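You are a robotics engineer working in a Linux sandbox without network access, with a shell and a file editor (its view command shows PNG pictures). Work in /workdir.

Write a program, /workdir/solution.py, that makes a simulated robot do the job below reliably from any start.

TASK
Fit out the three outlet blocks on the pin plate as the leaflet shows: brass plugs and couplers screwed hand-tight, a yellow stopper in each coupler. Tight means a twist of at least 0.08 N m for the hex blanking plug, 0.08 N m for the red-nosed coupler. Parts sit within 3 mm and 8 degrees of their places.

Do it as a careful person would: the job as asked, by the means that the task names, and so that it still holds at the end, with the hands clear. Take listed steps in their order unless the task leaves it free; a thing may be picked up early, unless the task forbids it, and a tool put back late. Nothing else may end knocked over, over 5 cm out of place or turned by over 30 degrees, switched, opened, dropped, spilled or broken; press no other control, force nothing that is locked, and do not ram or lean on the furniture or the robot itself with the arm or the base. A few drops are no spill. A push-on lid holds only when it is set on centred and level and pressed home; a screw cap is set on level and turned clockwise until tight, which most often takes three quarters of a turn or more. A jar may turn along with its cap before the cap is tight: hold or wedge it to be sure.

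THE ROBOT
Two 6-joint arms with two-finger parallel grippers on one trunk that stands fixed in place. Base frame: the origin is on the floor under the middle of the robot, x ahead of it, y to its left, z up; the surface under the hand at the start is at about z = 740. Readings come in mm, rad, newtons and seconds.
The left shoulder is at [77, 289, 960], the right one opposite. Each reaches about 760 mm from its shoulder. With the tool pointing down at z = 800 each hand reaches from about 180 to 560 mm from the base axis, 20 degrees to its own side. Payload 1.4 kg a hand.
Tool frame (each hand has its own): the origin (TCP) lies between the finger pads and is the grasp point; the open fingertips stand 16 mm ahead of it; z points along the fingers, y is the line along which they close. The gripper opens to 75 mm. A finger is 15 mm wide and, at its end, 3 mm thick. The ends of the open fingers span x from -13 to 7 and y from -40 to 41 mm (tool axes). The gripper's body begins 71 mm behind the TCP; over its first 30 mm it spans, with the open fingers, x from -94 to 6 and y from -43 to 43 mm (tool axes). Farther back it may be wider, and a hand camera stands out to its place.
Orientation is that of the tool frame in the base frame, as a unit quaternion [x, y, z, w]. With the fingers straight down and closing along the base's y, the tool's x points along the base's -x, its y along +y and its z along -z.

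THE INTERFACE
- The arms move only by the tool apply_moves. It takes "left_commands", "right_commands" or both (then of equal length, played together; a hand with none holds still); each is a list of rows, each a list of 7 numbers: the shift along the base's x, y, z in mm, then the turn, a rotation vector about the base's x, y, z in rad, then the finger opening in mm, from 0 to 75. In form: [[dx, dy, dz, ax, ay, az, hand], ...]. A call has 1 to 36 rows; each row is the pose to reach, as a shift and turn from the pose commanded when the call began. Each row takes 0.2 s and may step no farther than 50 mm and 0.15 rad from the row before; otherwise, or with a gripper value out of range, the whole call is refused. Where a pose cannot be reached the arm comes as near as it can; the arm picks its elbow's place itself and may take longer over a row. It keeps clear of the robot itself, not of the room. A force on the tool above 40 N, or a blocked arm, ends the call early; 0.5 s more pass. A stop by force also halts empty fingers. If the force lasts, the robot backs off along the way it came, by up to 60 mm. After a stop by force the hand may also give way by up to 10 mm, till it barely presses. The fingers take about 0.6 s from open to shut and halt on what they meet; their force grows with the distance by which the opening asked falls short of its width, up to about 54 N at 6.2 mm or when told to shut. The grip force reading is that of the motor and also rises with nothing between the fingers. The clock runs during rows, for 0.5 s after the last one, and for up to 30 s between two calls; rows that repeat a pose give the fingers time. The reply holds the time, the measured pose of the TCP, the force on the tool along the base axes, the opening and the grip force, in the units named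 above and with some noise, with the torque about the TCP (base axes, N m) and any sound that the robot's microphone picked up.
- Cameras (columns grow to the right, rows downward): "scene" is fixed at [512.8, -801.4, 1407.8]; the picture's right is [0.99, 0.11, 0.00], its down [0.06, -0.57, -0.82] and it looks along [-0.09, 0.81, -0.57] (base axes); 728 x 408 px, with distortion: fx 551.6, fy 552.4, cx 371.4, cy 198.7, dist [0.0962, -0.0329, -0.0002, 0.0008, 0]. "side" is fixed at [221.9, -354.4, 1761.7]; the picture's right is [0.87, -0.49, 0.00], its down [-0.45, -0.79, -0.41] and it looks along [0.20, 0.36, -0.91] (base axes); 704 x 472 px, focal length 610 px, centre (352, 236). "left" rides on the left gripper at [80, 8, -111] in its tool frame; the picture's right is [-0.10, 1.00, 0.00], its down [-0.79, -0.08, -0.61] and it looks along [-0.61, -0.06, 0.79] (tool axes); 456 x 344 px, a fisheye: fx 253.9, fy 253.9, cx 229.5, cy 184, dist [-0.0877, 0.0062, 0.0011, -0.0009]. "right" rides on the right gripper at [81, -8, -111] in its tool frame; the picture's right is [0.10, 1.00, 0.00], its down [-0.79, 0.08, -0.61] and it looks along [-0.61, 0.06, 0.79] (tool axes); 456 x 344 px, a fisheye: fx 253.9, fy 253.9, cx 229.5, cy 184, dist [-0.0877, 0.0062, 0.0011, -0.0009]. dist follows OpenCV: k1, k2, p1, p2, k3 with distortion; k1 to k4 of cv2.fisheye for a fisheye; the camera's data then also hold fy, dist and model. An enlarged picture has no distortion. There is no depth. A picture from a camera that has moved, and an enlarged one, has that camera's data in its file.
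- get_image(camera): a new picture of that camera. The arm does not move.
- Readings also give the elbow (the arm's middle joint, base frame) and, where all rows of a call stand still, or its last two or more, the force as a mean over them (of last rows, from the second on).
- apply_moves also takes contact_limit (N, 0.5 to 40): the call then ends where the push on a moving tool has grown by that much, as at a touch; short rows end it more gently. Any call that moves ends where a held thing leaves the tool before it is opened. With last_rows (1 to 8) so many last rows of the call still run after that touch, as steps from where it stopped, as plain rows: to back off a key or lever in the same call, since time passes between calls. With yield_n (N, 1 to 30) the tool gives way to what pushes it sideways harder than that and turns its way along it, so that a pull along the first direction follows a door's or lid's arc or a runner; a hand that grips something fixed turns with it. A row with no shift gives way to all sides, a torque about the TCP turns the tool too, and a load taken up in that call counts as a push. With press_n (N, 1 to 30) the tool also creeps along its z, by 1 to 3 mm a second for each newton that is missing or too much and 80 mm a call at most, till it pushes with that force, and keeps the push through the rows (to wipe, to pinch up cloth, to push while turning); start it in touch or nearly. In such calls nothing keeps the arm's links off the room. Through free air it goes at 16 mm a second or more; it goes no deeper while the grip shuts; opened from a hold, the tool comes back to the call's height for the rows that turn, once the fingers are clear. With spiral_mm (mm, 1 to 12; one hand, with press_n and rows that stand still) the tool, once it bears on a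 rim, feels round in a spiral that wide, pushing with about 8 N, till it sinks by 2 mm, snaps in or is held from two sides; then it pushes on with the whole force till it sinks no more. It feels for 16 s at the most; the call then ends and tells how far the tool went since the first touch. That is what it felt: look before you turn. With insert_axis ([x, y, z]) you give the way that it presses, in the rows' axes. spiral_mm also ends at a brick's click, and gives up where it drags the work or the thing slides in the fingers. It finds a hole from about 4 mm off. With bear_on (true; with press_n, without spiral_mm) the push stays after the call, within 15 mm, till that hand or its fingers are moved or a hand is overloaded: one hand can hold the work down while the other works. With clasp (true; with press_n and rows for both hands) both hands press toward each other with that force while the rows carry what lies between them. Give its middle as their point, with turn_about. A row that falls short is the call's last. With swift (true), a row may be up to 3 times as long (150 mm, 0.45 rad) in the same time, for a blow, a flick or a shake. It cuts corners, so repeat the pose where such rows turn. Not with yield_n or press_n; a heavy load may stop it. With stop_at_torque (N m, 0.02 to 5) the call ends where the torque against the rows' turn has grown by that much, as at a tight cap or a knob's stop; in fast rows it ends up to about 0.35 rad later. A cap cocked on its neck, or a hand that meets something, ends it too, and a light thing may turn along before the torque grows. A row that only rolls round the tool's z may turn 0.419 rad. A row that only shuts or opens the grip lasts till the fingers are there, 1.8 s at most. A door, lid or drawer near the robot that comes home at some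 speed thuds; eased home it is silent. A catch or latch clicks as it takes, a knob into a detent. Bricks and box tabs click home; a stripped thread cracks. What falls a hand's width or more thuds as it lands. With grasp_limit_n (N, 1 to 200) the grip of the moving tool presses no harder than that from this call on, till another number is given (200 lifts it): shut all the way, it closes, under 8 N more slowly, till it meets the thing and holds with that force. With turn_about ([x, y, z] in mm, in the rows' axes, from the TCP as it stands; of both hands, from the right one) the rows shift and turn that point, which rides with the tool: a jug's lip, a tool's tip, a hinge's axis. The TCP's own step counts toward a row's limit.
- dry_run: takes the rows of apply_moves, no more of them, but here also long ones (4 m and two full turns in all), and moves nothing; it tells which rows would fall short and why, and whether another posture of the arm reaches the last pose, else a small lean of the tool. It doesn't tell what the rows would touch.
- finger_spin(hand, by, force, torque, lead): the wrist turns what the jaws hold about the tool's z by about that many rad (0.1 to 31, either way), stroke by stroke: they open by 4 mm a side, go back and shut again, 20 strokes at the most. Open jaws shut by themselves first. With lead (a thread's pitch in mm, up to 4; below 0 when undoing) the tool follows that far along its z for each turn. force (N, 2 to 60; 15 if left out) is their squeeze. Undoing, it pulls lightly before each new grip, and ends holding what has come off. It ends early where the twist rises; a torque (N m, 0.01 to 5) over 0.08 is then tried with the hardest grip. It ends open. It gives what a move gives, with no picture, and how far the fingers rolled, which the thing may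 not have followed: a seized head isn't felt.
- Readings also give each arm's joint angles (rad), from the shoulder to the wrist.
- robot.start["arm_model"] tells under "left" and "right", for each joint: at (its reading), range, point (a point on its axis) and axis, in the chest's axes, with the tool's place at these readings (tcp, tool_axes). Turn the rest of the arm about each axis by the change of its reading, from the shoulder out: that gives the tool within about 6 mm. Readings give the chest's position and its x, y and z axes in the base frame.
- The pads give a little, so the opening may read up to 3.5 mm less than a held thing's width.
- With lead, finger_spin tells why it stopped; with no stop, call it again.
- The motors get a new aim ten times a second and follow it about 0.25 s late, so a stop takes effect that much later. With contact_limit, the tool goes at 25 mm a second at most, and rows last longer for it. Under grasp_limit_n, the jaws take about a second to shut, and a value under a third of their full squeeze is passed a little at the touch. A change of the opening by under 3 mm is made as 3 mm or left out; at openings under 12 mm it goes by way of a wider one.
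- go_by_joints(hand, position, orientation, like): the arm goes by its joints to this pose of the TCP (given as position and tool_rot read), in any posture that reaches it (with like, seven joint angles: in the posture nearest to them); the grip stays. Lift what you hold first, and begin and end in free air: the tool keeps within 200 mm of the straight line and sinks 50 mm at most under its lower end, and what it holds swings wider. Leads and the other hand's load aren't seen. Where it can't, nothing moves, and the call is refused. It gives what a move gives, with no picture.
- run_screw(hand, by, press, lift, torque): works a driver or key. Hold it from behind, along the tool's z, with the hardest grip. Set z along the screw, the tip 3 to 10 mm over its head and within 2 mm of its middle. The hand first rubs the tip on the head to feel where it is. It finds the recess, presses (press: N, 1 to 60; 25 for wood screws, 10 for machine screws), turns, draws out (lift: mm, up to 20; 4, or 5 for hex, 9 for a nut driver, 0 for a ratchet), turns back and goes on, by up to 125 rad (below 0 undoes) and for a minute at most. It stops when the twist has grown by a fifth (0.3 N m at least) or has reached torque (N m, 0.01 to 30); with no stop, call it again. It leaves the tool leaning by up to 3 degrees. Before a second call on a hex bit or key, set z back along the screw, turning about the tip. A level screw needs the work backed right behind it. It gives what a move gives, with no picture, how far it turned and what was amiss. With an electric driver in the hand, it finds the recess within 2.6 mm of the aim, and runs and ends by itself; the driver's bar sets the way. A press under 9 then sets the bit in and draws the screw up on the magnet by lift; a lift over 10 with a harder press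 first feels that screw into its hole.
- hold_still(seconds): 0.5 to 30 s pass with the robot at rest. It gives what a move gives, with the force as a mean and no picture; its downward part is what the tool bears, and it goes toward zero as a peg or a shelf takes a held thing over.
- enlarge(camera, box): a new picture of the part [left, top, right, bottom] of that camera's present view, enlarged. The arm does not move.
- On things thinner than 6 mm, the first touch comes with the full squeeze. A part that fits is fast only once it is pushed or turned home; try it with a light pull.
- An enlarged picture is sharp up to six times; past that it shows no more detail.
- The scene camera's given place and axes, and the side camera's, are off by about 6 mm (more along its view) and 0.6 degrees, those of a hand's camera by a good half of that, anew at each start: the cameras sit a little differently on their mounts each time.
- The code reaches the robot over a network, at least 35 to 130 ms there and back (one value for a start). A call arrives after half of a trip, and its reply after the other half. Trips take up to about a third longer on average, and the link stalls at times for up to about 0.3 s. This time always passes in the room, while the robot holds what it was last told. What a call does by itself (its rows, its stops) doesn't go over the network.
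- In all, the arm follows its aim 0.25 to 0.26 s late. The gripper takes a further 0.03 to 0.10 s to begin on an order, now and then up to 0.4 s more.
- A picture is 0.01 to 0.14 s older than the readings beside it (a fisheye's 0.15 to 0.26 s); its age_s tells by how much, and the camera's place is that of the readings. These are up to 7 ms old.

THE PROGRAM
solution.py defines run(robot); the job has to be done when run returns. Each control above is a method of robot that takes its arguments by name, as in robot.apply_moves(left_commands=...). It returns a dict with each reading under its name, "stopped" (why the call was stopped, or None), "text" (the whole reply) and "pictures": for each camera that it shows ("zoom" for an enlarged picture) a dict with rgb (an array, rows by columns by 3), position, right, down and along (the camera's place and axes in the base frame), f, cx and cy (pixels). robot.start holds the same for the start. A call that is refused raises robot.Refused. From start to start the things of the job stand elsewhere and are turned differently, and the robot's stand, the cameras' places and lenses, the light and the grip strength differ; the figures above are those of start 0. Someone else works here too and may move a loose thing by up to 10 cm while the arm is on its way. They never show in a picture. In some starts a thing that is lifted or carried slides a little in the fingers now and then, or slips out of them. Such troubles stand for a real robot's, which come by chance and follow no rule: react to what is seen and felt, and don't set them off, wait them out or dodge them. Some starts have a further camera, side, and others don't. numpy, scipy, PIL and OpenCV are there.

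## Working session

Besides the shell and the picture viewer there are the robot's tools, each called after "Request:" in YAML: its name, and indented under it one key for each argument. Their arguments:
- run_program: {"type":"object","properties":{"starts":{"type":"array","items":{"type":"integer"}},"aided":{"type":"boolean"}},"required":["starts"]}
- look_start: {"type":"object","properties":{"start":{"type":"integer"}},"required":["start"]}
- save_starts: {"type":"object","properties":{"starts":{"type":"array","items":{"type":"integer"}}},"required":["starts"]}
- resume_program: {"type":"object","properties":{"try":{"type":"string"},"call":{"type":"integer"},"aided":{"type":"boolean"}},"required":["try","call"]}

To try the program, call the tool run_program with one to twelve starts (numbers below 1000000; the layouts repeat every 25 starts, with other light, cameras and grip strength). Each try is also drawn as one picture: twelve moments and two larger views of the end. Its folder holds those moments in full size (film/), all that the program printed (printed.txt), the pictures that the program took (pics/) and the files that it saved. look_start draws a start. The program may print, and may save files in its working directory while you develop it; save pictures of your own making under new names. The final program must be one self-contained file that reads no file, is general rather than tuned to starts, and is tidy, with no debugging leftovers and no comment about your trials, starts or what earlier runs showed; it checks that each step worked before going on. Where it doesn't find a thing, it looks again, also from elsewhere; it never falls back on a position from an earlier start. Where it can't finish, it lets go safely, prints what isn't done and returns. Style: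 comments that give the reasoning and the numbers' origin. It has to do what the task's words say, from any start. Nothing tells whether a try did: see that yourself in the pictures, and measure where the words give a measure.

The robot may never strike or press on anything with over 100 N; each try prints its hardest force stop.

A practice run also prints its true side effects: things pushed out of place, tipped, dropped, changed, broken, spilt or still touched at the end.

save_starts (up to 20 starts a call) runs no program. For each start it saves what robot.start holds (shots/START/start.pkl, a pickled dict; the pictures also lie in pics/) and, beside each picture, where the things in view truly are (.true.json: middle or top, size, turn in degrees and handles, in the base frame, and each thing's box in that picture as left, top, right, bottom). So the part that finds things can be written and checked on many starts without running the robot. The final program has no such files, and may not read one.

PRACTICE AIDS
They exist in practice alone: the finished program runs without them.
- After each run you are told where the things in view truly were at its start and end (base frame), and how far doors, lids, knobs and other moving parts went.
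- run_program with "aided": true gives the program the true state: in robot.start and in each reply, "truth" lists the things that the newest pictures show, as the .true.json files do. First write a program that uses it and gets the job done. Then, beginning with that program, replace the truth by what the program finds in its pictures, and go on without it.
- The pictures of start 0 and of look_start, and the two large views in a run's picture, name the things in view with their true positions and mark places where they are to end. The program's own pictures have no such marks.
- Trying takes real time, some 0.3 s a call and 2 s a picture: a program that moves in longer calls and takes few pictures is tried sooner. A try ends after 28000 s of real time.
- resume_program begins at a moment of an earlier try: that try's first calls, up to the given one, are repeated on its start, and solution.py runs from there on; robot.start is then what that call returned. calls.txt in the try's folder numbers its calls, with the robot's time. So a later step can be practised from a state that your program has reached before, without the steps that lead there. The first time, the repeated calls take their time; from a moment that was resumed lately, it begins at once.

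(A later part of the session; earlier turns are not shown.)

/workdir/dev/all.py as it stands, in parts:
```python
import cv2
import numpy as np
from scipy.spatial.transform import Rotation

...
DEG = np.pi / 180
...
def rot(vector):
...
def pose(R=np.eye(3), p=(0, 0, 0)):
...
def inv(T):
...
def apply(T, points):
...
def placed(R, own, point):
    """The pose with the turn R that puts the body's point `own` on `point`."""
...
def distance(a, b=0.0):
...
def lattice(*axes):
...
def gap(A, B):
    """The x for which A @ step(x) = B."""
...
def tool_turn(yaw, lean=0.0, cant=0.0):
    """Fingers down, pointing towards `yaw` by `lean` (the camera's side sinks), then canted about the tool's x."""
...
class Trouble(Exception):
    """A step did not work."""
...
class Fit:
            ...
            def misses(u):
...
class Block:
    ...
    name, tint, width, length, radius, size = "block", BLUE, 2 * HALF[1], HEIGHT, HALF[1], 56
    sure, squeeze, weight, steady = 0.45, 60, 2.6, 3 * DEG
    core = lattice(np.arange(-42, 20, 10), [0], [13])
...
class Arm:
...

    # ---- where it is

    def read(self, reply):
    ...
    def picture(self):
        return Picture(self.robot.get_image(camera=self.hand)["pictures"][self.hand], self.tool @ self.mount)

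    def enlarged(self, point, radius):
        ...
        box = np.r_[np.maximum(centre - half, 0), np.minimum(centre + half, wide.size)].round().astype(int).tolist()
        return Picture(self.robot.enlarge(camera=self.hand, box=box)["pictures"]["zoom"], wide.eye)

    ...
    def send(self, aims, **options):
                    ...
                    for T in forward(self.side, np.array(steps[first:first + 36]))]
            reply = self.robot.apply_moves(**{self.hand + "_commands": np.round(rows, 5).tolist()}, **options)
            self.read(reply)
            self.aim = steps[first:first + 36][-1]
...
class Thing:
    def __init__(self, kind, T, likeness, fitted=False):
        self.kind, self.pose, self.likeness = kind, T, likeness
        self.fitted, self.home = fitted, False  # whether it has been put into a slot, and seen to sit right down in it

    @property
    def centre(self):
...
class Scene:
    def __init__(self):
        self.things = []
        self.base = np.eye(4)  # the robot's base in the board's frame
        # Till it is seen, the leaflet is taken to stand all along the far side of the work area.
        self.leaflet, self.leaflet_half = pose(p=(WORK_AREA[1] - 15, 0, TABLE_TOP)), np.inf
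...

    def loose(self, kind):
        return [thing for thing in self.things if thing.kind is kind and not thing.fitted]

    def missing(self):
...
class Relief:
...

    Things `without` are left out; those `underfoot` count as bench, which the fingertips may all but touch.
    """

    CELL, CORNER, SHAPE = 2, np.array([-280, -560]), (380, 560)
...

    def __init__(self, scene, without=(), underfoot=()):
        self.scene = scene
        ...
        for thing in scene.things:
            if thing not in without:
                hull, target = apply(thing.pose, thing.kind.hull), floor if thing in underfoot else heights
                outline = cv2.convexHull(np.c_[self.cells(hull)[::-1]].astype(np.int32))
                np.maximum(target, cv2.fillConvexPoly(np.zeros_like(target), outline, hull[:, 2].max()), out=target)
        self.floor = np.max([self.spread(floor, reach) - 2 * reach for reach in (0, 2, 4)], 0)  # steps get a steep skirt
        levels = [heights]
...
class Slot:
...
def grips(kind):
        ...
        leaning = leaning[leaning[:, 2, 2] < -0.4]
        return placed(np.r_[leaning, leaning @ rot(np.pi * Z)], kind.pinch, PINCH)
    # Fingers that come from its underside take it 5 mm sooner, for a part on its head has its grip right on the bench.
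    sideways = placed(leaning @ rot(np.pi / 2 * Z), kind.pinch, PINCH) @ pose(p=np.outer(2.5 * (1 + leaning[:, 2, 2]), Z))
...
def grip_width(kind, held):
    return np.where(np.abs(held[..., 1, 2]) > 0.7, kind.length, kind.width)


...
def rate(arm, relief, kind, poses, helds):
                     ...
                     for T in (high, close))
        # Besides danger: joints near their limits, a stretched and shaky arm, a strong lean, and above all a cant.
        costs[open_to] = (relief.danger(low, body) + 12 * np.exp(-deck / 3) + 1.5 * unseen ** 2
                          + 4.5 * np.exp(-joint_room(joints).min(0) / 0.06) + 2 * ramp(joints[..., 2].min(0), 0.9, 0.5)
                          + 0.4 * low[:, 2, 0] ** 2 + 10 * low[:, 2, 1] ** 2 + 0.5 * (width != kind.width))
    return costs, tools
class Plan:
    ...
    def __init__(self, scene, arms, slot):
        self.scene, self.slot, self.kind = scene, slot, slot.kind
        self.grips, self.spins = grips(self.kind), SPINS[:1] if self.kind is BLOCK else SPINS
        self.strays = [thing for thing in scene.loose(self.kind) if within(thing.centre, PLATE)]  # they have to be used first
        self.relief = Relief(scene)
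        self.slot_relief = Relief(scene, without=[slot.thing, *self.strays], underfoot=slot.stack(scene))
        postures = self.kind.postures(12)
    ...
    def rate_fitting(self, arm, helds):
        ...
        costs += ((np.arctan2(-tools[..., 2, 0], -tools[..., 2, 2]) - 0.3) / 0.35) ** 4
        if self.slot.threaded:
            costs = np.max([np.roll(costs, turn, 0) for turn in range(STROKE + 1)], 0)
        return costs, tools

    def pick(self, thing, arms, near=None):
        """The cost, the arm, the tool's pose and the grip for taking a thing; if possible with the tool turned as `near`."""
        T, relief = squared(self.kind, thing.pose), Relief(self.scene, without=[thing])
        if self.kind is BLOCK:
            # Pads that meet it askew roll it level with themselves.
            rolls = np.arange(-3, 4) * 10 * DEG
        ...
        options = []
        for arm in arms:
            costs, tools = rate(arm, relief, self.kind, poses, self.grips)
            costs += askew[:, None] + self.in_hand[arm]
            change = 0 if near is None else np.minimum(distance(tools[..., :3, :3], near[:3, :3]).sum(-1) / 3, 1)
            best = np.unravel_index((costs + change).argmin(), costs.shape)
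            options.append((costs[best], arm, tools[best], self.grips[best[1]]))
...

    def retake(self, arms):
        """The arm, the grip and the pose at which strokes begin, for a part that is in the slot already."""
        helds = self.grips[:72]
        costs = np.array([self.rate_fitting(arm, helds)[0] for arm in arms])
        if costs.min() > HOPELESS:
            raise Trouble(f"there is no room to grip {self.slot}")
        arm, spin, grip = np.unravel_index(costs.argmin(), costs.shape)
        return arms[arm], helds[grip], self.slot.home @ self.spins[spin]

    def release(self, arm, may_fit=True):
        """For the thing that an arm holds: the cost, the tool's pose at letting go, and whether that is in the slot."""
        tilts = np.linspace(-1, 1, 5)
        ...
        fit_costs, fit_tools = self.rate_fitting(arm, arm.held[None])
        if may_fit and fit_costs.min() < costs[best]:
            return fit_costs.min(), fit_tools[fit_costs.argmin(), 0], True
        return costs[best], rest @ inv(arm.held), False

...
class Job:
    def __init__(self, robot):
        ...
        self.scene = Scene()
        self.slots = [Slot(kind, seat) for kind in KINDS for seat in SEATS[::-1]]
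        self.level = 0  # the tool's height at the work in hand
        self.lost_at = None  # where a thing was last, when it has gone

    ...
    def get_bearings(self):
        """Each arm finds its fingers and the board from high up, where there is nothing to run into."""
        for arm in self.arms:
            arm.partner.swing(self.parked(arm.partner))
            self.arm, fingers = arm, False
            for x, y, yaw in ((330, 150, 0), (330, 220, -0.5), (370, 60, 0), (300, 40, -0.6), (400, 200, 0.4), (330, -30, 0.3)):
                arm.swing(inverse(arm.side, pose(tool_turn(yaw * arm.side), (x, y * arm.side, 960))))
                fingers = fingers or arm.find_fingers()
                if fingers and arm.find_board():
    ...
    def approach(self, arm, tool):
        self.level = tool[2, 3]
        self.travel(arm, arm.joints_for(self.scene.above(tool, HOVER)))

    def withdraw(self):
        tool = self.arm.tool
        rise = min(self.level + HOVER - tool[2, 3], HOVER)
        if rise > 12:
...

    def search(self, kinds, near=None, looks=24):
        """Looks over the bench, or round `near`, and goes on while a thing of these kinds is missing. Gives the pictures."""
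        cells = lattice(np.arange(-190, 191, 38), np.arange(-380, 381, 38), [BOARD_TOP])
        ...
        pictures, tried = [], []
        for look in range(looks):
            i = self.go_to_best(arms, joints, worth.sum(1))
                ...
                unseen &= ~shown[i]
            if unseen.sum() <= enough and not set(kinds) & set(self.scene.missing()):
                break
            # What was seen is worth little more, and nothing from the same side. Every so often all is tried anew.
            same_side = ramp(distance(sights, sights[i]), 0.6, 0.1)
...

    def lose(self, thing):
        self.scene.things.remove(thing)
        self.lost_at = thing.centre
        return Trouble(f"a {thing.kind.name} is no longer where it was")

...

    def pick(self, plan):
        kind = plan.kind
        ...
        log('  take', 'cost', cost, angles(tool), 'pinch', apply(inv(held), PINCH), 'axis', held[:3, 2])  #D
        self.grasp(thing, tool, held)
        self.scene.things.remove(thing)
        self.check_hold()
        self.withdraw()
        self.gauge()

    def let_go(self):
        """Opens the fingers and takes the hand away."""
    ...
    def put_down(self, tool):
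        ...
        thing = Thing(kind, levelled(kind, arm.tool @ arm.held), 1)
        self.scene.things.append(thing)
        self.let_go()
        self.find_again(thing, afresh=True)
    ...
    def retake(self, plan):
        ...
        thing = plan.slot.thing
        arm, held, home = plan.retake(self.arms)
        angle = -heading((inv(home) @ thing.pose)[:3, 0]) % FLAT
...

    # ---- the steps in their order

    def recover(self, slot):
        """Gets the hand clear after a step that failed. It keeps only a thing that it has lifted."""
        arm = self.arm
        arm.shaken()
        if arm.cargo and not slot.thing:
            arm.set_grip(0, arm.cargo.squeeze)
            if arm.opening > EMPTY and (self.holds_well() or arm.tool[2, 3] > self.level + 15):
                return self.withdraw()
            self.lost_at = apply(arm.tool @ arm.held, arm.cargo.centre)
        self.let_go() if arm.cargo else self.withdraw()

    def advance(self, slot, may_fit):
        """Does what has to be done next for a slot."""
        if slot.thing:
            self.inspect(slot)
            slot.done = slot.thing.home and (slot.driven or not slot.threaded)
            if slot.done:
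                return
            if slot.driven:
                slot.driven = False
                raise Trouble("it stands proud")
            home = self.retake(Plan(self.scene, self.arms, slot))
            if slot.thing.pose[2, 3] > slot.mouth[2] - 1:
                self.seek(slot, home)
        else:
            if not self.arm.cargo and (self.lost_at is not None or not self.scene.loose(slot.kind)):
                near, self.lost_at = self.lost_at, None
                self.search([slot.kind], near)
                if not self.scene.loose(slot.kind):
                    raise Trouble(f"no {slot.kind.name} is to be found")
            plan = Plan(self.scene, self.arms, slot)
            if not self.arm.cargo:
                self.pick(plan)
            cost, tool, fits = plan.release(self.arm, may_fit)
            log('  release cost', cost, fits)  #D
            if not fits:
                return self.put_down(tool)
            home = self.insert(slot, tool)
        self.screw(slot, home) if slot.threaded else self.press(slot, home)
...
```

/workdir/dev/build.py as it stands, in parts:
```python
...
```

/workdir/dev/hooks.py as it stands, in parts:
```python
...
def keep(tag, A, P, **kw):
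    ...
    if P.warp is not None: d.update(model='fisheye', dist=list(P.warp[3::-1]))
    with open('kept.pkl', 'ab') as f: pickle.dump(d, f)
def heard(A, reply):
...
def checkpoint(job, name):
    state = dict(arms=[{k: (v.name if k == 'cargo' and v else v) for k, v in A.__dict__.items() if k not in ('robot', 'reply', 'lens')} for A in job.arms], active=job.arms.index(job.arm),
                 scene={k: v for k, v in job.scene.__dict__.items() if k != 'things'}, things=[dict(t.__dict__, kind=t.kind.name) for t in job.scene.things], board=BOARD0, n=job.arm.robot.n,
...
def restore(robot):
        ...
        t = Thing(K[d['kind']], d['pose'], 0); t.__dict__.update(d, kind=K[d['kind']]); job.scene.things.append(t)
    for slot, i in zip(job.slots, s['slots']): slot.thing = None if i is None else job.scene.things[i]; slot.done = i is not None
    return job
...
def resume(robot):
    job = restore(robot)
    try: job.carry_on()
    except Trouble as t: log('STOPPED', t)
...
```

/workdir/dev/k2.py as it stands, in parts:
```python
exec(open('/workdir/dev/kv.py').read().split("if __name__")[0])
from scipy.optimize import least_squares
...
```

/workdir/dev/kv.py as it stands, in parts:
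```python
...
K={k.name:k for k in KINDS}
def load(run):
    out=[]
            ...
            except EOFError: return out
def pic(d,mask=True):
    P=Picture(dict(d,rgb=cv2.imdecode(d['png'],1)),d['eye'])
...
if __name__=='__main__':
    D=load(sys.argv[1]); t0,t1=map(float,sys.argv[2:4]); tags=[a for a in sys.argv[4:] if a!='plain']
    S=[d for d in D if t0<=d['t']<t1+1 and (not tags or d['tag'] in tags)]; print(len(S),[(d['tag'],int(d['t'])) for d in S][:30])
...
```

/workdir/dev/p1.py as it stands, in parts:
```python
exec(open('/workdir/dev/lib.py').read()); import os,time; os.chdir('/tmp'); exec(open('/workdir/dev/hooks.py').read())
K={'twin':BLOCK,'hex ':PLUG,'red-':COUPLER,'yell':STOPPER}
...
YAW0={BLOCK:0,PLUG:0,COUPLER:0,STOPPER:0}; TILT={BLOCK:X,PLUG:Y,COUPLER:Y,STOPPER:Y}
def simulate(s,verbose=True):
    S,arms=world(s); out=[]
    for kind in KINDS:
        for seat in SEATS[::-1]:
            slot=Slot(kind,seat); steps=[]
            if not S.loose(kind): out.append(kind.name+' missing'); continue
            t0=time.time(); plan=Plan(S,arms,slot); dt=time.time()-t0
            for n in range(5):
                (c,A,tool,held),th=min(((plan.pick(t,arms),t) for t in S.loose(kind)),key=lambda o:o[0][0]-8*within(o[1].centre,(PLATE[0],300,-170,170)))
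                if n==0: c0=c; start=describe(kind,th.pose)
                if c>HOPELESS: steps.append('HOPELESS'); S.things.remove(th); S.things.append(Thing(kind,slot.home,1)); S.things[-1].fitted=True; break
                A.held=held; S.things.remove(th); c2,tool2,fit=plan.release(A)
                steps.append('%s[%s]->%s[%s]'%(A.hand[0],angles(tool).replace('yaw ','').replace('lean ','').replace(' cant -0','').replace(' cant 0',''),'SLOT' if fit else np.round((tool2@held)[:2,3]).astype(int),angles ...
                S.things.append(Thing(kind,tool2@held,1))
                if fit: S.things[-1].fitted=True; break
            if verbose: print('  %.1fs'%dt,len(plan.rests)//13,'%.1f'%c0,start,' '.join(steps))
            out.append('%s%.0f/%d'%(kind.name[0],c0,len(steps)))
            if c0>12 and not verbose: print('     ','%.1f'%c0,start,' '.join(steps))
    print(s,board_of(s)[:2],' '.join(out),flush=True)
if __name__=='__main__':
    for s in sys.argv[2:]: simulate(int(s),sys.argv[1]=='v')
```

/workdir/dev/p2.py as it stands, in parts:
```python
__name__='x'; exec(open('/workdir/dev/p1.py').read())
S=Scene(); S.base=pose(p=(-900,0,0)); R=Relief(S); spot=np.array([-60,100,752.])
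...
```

```bash
cd /workdir && cat > /tmp/e.py <<'E'
exec(open('/workdir/dev/ed.py').read())
sub('''import cv2
import numpy as np
''','''import copy
import functools

import cv2
import numpy as np
''')
sub('''        self.fitted, self.home = fitted, False  # whether it has been put into a slot, and seen to sit right down in it
''','''        self.fitted, self.home = fitted, False  # whether it has been put into a slot, and seen to sit right down in it
        self.may_stay = False  # whether it is known to lie well till its turn comes
''')
sub('''    def loose(self, kind):
        return [thing for thing in self.things if thing.kind is kind and not thing.fitted]
''','''    def loose(self, *kinds):
        return [thing for thing in self.things if thing.kind in kinds and not thing.fitted]

    def supposing(self, gone=(), added=()):
        scene = copy.copy(self)
        scene.things = [thing for thing in self.things if thing not in gone] + list(added)
        return scene
''')
sub('''
    Things `without` are left out; those `underfoot` count as bench, which the fingertips may all but touch.
''','''
    Things `underfoot` count as bench, which the fingertips may all but touch.
''')
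sub('def __init__(self, scene, without=(), underfoot=()):','def __init__(self, scene, underfoot=()):')
between('''            if thing not in without:''','''        self.floor = np.max(''','''            hull, target = apply(thing.pose, thing.kind.hull), floor if thing in underfoot else heights
            outline = cv2.convexHull(np.c_[self.cells(hull)[::-1]].astype(np.int32))
            np.maximum(target, cv2.fillConvexPoly(np.zeros_like(target), outline, hull[:, 2].max()), out=target)
''')
sub('Relief(scene, without=[slot.thing, *self.strays], underfoot=slot.stack(scene))','Relief(scene.supposing(gone=[slot.thing, *self.strays]), underfoot=slot.stack(scene))')
# inlet grips
sub('''    sure, squeeze, weight, steady = 0.45,''','''    INLET, INLET_WIDTH = np.array([-52.0, 0, 13]), 22.0
    sure, squeeze, weight, steady = 0.45,''')
sub('''        return placed(np.r_[leaning, leaning @ rot(np.pi * Z)], kind.pinch, PINCH)
''','''        # Where there is no room beside it, it can be taken by its round inlet, at a cant too.
        by_inlet = tool_turn(np.pi, *lattice([-30, -15, 0, 10], np.arange(-33, 34, 11)).T * DEG).transpose(0, 2, 1)
        return np.r_[placed(np.r_[leaning, leaning @ rot(np.pi * Z)], kind.pinch, PINCH), placed(by_inlet, BLOCK.INLET, PINCH)]
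''')
sub('''    return np.where(np.abs(held[..., 1, 2]) > 0.7, kind.length, kind.width)
''','''    by_inlet = ((PINCH - held[..., :3, 3]) * held[..., :3, 0]).sum(-1) < -BLOCK.HALF[0]
    return np.select([by_inlet, np.abs(held[..., 1, 2]) > 0.7], [BLOCK.INLET_WIDTH, kind.length], kind.width)
''')
sub('''a stretched and shaky arm, a strong lean, and above all a cant.''','''a stretched and shaky arm, a strong lean, a cant, an unusual grip.''')
sub('+ 0.5 * (width != kind.width))','+ (0.3 + kind.weight) * (width != kind.width))')
sub('''        if self.slot.threaded:
            costs = np.max(''','''        costs[:, grip_width(self.kind, helds) != self.kind.width] = np.inf
        if self.slot.threaded:
            costs = np.max(''')
sub('''        self.scene, self.slot, self.kind = scene, slot, slot.kind
''','''        self.arms, self.slot, self.kind = arms, slot, slot.kind
''')
between('''    def pick(self, thing, arms, near=None):''','''        if self.kind is BLOCK:
            # Pads''','''    def pick(self, scene, thing, near=None):
        """The cost, the arm, the tool's pose and the grip for taking a thing; if possible with the tool turned as `near`."""
        T, relief = squared(self.kind, thing.pose), Relief(scene.supposing(gone=[thing]))
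''')
sub('''        for arm in arms:
            costs, tools = rate(arm, relief, self.kind, poses, self.grips)
            costs += askew[:, None] + self.in_hand[arm]
            change = 0 if near is None else np.minimum(distance(tools[..., :3, :3], near[:3, :3]).sum(-1) / 3, 1)
''','''        for arm in self.arms:
            costs, tools = rate(arm, relief, self.kind, poses, self.grips)
            costs += askew[:, None] + self.in_hand[arm]
            costs += 3 * sum((np.abs(tools - miss) < [0.3, 0.3, 0.3, 30]).all((-2, -1)) for miss in scene.misses[-3:])
            change = 0 if near is None else np.minimum(distance(tools[..., :3, :3], near[:3, :3]).sum(-1) / 3, 1)
''')
sub('''        self.things = []
        self.base =''','''        self.things = []
        self.misses = []  # the tool's poses at picks that have failed since the last good one
        self.base =''')
sub('    def retake(self, arms):','    def retake(self):')
sub('for arm in arms])\n        if costs.min() > HOPELESS','for arm in self.arms])\n        if costs.min() > HOPELESS')
sub('return arms[arm], helds[grip]','return self.arms[arm], helds[grip]')
sub('plan.retake(self.arms)','plan.retake()')
sub('''    def release(self, arm, may_fit=True):
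        """For the thing that an arm holds: the cost, the tool's pose at letting go,''','''    def release(self, arm, may_fit):
        """For the thing that an arm holds: the tool's pose at letting go,''')
sub('''        if may_fit and fit_costs.min() < costs[best]:
            return fit_costs.min(), fit_tools[fit_costs.argmin(), 0], True
        return costs[best], rest @ inv(arm.held), False''','''        log('  release cost', costs[best], 'fit', fit_costs.min())  #D
        if may_fit and fit_costs.min() < costs[best]:
            return fit_tools[fit_costs.argmin(), 0], True
        if costs[best] > 4 * HOPELESS:
            raise Trouble(f"there is no place to put the {self.kind.name} down")
        return rest @ inv(arm.held), False''')
between('''    def pick(self, plan):''','''        self.grasp(thing, tool, held)
        self.scene.things.remove''','''    def pick(self, plan, thing):
        kind = plan.kind
        cost, arm, tool, held = plan.pick(self.scene, thing)
        for _ in range(4):
            log('  pick', arm.hand, 'cost', cost, describe(kind, thing.pose), angles(tool), 'pinch', apply(inv(held), PINCH), 'axis', held[:3, 2])  #D
            if cost > HOPELESS:
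                raise self.lose(thing, "seems to leave no room for the fingers")
            self.approach(arm, tool)
            self.find_again(thing, afresh=True)
            cost, arm, tool, held = plan.pick(self.scene, thing, near=tool)
            change = gap(arm.tool, self.scene.above(tool, HOVER))
            if arm is self.arm and distance(change[:3]) < 25 and distance(change[3:]) < 0.35 and cost < HOPELESS:
                break
        else:
            raise self.lose(thing, "looks different from every side")
        log('  take', 'cost', cost, angles(tool), 'pinch', apply(inv(held), PINCH), 'axis', held[:3, 2])  #D
''')
sub('''        self.check_hold()
        self.withdraw()
        self.gauge()
''','''        self.check_hold()
        self.withdraw()
        self.gauge()
        self.scene.misses = []
''')
sub('''    def lose(self, thing):
        self.scene.things.remove(thing)
        self.lost_at = thing.centre
        return Trouble(f"a {thing.kind.name} is no longer where it was")''','''    def lose(self, thing, why="is no longer where it was"):
        """Forgets a thing, so that it is sought anew."""
        self.scene.things.remove(thing)
        self.lost_at = thing.centre
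        return Trouble(f"a {thing.kind.name} {why}")''')
sub('''        self.level = 0  # the tool's height at the work in hand
''','''        self.goal = np.eye(4)  # the tool's pose at the work in hand
''')
sub('        self.level = tool[2, 3]\n','        self.goal = tool\n')
sub('rise = min(self.level + HOVER - tool[2, 3], HOVER)','rise = min(self.goal[2, 3] + HOVER - tool[2, 3], HOVER)')
sub('''        self.scene.things.append(thing)
        self.let_go()''','''        thing.may_stay = True
        self.scene.things.append(thing)
        self.let_go()''')
sub('''            reply = self.robot.apply_moves(**{self.hand + "_commands": np.round(rows, 5).tolist()}, **options)
''','''            reply = self.call("apply_moves", **{self.hand + "_commands": np.round(rows, 5).tolist()}, **options)
''')
sub('self.robot.get_image(camera=self.hand)','self.call("get_image", camera=self.hand)')
sub('self.robot.enlarge(camera=self.hand, box=box)','self.call("enlarge", camera=self.hand, box=box)')
sub('''    # ---- where it is
''','''    def call(self, control, **arguments):
        try:
            return getattr(self.robot, control)(**arguments)
        except self.robot.Refused as refusal:
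            raise Trouble(f"the robot refused: {refusal}")

    # ---- where it is
''')
between('''    # ---- the steps in their order''',None,'''    # ---- the steps in their order

    def foreseen(self, slot):
        """The scene with all that is to be fitted before a slot."""
        earlier = self.slots[:self.slots.index(slot)]
        return self.scene.supposing(added=[Thing(other.kind, other.home, 1, fitted=True) for other in earlier if not other.thing])

    def last_slot(self, kind):
        return [slot for slot in self.slots if slot.kind is kind][-1]

    def plan(self, kind):
        slot = self.slot if kind is self.slot.kind else self.last_slot(kind)
        return Plan(self.foreseen(slot), self.arms, slot)

    def choose(self, plan):
        """The thing to pick next: the easiest for the slot, unless another has to be moved first."""
        scene, kind, loose = self.scene, self.slot.kind, self.scene.loose(*KINDS)

        def cost(thing, scene=scene):
            return min(plan(thing.kind).pick(scene, thing)[0], 4 * HOPELESS)

        # Some places behind the plate are in reach only with the hand leaning low over it, and so only while it is bare.
        for thing in loose:
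            thing.may_stay = (thing.may_stay or thing.centre[0] < PLATE[1]
                              or cost(thing, self.foreseen(self.last_slot(thing.kind)).supposing(gone=loose))
                              < cost(thing, scene.supposing(gone=loose)) + 5)
        wanted = plan(kind).strays or [thing for thing in loose if not thing.may_stay] or scene.loose(kind)
        costs = {thing: cost(thing) for thing in wanted}
        thing = min(wanted, key=lambda thing: costs[thing] - 3 * thing.likeness)
        if costs[thing] > HOPELESS / 2:
            neighbours = [other for other in loose if other is not thing and distance(other.centre, thing.centre) < 120]
            if neighbours and cost(thing, scene.supposing(gone=neighbours)) < costs[thing] - 8:
                log('  neighbours of', describe(thing.kind, thing.pose), costs[thing])  #D
                return min(neighbours, key=lambda other: cost(thing, scene.supposing(gone=[other])) + cost(other) / 4
                           + distance(other.centre, thing.centre) / 20)
        return thing

    def advance(self, may_fit):
        """Does what has to be done next for the slot."""
        slot, plan = self.slot, functools.cache(self.plan)
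        if slot.thing:
            self.inspect(slot)
            slot.done = slot.thing.home and (slot.driven or not slot.threaded)
            if slot.done:
                return
            if slot.driven:
                slot.driven = False
                raise Trouble("it stands proud")
            home = self.retake(plan(slot.kind))
            if slot.thing.pose[2, 3] > slot.mouth[2] - 1:
                self.seek(slot, home)
        else:
            if not self.arm.cargo:
                if self.lost_at is not None or not self.scene.loose(slot.kind):
                    near, self.lost_at = self.lost_at, None
                    self.search(near)
                if not self.scene.loose(slot.kind):
                    raise Trouble(f"no {slot.kind.name} is to be found")
                thing = self.choose(plan)
                self.pick(plan(thing.kind), thing)
            tool, fits = plan(self.arm.cargo).release(self.arm, may_fit and self.arm.cargo is slot.kind)
            if not fits:
                return self.put_down(tool)
            home = self.insert(slot, tool)
        self.screw(slot, home) if slot.threaded else self.press(slot, home)
        slot.driven = True
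        self.let_go()

    def recover(self):
        """Gets the hand clear after a step that failed. It keeps only a thing that it has lifted."""
        arm = self.arm
        arm.shaken()
        self.scene.misses.append(self.goal)
        if arm.cargo and not self.slot.thing:
            arm.set_grip(0, arm.cargo.squeeze)
            if arm.opening > EMPTY and (self.holds_well() or arm.tool[2, 3] > self.goal[2, 3] + 15):
                return self.withdraw()
            self.lost_at = apply(arm.tool @ arm.held, arm.cargo.centre)
        self.let_go() if arm.cargo else self.withdraw()

    def fill(self, slot):
        """Works at a slot till it is done or too much has gone wrong. A thing that twice failed to go in is gripped anew."""
        self.slot, troubles, in_this_grip, troubled = slot, 0, 0, False
        for _ in range(30):
            try:
                if troubled:
                    self.recover()
                if slot.done or troubles >= 8:
                    return
                troubled, in_this_grip = False, in_this_grip * bool(self.arm.cargo)
                self.advance(may_fit=in_this_grip < 2)
            except Trouble as trouble:
                log('TROUBLE', trouble)  #D
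                print(f"With {slot}: {trouble}.")
                troubles, in_this_grip, troubled = troubles + 1, in_this_grip + 1, True

    def survey(self):
        self.get_bearings()
        pictures = self.search()
        self.scene.find_deck(pictures)
        self.scene.find_leaflet(pictures)
        for thing in self.scene.things: log('  have', thing.likeness, describe(thing.kind, thing.pose))  #D

    def assemble(self):
        for slot in self.slots:
            if slot.done: continue  #D
            if all(other.done for other in self.slots if other.seat is slot.seat and other.kind in slot.bearers):
                checkpoint(self, 'slot%d' % self.slots.index(slot))  #D
                log('SLOT', self.slots.index(slot), slot)  #D
                self.fill(slot)
        # A stopper that is still in its place at the end shows that all under it is, too.
        for slot in self.slots[:-1]:
            if slot.kind is STOPPER and slot.done:
                slot.done = False
                self.fill(slot)

    def retire(self):
        """Leaves the hands empty and clear."""
        if self.arm.cargo:
            self.put_down(self.plan(self.arm.cargo).release(self.arm, may_fit=False)[0])
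        self.travel(self.arm, self.parked(self.arm))


def run(robot):
    robot = Spy(robot)  #D
    job = Job(robot)
    try:
        job.survey()
        job.assemble()
        job.retire()
    except Trouble as trouble:
        print(f"Stopped: {trouble}.")
    for slot in job.slots:
        if not slot.done:
            print(f"Not done: {slot}.")
    log('END')  #D
''')
sub('''        self.slots = [Slot(kind, seat) for kind in KINDS for seat in SEATS[::-1]]
''','''        self.slots = [Slot(kind, seat) for kind in KINDS for seat in SEATS[::-1]]
        self.slot = self.slots[0]  # the one being filled
''')
sub('''    def search(self, kinds, near=None, looks=24):
        """Looks over the bench, or round `near`, and goes on while a thing of these kinds is missing. Gives the pictures."""''','''    def search(self, near=None):
        """Looks over the bench, or round `near`, and goes on for a while if a thing is missing. Gives the pictures."""''')
sub('for look in range(looks):','for look in range(24):')
sub('''            if unseen.sum() <= enough and not set(kinds) & set(self.scene.missing()):
                break
''','''            if unseen.sum() <= enough and (not self.scene.missing() or look >= 11 and self.scene.loose(self.slot.kind)):
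                break
''')
s=open('/workdir/dev/hooks.py').read()
s=s.replace("not in ('robot', 'reply', 'lens')","not in ('robot', 'reply', 'lens', 'partner')").replace("try: job.carry_on()","try: job.assemble(); job.retire()").replace("open('kept.pkl', 'ab')","open('kept%02d.pkl' % (CLOCK[0] // 250), 'ab')")
s=s.replace("slot.done = i is not None","slot.done = slot.driven = i is not None")
open('/workdir/dev/hooks.py','w').write(s)
s=open('/workdir/dev/kv.py').read()
i=s.index("def load(run)"); j=s.index("def pic(")
s=s[:i]+'''def load(run,t0=0,t1=1e9):
    out=[]
    for p in sorted(glob.glob(f'/workdir/runs/{run}/kept*.pkl')):
        n=p[-6:-4]
        if n.isdigit() and (int(n)*250>t1+1 or int(n)*250+250<t0): continue
        with open(p,'rb') as f:
            while True:
                try: out.append(pickle.load(f))
                except EOFError: break
    return [d for d in out if t0<=d['t']<t1+1]
'''+s[j:]
s=s.replace("D=load(sys.argv[1]); t0,t1=map(float,sys.argv[2:4]);","t0,t1=map(float,sys.argv[2:4]); D=load(sys.argv[1],t0,t1);")
open('/workdir/dev/kv.py','w').write(s)
s=open('/workdir/dev/p1.py').read()
i=s.index("def simulate"); j=s.index("if __name__")
s=s[:i]+'''def simulate(s,verbose=True):
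    S,arms=world(s); out=[]; job=Job(Still(s)); job.arms,job.scene=arms,S; t0=time.time()
    short=lambda T: angles(T).replace('yaw ','').replace('lean ','').replace(' cant -0','').replace(' cant 0','')
    for slot in job.slots:
        job.slot=slot; steps=[]
        if not S.loose(slot.kind): out.append(slot.kind.name+' missing'); continue
        for n in range(12):
            plan=functools.cache(job.plan); th=job.choose(plan); kind=th.kind
            c,A,tool,held=plan(kind).pick(S,th); steps.append('%s%.0f'%(kind.name[0],c)); S.things.remove(th)
            if c>HOPELESS: print('     HOPELESS',c,describe(kind,th.pose)); break
            A.held=held; tool2,fit=plan(kind).release(A,kind is slot.kind)
            if verbose or c>12 or kind is not slot.kind: print('     %.1f'%c,describe(kind,th.pose),'w%d %s[%s]->%s[%s]'%(grip_width(kind,held),A.hand[0],short(tool),'SLOT' if fit else np.round((tool2@held)[:2,3]).astype(int),short(tool2)))
            new=Thing(kind,tool2@held if fit else levelled(kind,tool2@held),.5,fit); new.may_stay=True; S.things.append(new)
            if fit: slot.thing=new; break
        out.append('-'.join(steps))
    print(s,board_of(s)[:2],' '.join(out),'%ds'%(time.time()-t0),flush=True)
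'''+s[j:]
open('/workdir/dev/p1.py','w').write(s)
E
python3 /tmp/e.py && python3 dev/build.py && python3 --version && (timeout 570 python3 dev/p1.py q 10 16 19 13 > /tmp/a.txt 2>&1 & timeout 570 python3 dev/p1.py q 6 18 5 24 > /tmp/b.txt 2>&1; wait; cat /tmp/a.txt /tmp/b.txt | cut -c1-170)
```

```text
Python 3.13.15
     10.1 coupler at [186. -47. 749.] tilt 89 dir -66  w19 l[-66 41]->[ -27 -222][-60 40]
     14.8 coupler at [185. -98. 749.] tilt 89 dir -100  w50 l[-10 45 cant -1]->[-99  72][-30 -0]
10 [445. 135.] c10-c15-b0 b0 b2 p2 p3-p0 p8-p3-p0 c4-c1 c4-c1 c9-c2 s0 s0 s1 52s
     14.6 block at [-155.  167.  764.] tilt 19 dir 104  w22 l[-73 -15 cant -12]->[  0 192][93 -15 cant -11]
16 [345. -15.] b0 b0 b15-b1 p0 p0 p9-p3-p0 c2 c5-c1 c6-c1 s0 s0 s3-s0 60s
     13.0 coupler at [-163. -296.  757.] tilt 107 dir -143  w19 r[37 -18]->[ -29 -266][-60 -35]
19 [345.  35.] b0 b0 b0 p1 p0 p1 c7-c1 c7-c4-c1 c13-c4-c1 s1 s1 s1 76s
     8.6 coupler at [ 177. -153.  749.] tilt 89 dir -33  w19 r[-33 41]->[ -27 -222][-60 40]
13 [395.  85.] c9-b0 b0 b0 p0 p2 p8-p3-p0 c4-c1 c5-c1 c5-c1 s0 s0 s1 67s
     10.6 coupler at [137. -39. 762.] tilt 91 dir -65  w19 l[-65 39]->[-112  187][-90 40]
     12.0 coupler at [ 146. -183.  762.] tilt 90 dir 150  w19 r[-30 30]->[-71 128][60 30]
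6 [445.  85.] c11-b0 b0 b1 p3 p4-p0 p3 c4-c1 c6-c2 c12-c7-c4 s0 s1 s2 50s
18 [445.  85.] b0 b0 b3-b1 p0 p3-p0 p7-p4-p1 c7-c4-c1 c9-c5-c2 c12-c7-c4 s0 s2 s5-s1 65s
     5.8 coupler at [ 148. -107.  762.] tilt 90 dir 115  w19 l[-65 45]->[-98 260][135 -45]
     13.8 coupler at [ 173. -237.  750.] tilt 91 dir -61  w19 r[119 6 cant -15]->[ -55 -180][120 5]
5 [445. 135.] c6-b0 b0 b0 p0 p3 p8-p3-p0 c1 c4-c1 c14-c5-c2 s0 s1 s1 53s
     14.7 coupler at [-165. -238.  749.] tilt 89 dir 91  w50 r[1 -15 cant 1]->[ -67 -216][-90 0]
24 [345. -15.] b0 b0 b3-b0 p0 p0 p0 c2 c5-c1 c15-c4-c1 s0 s0 s0 67s
```

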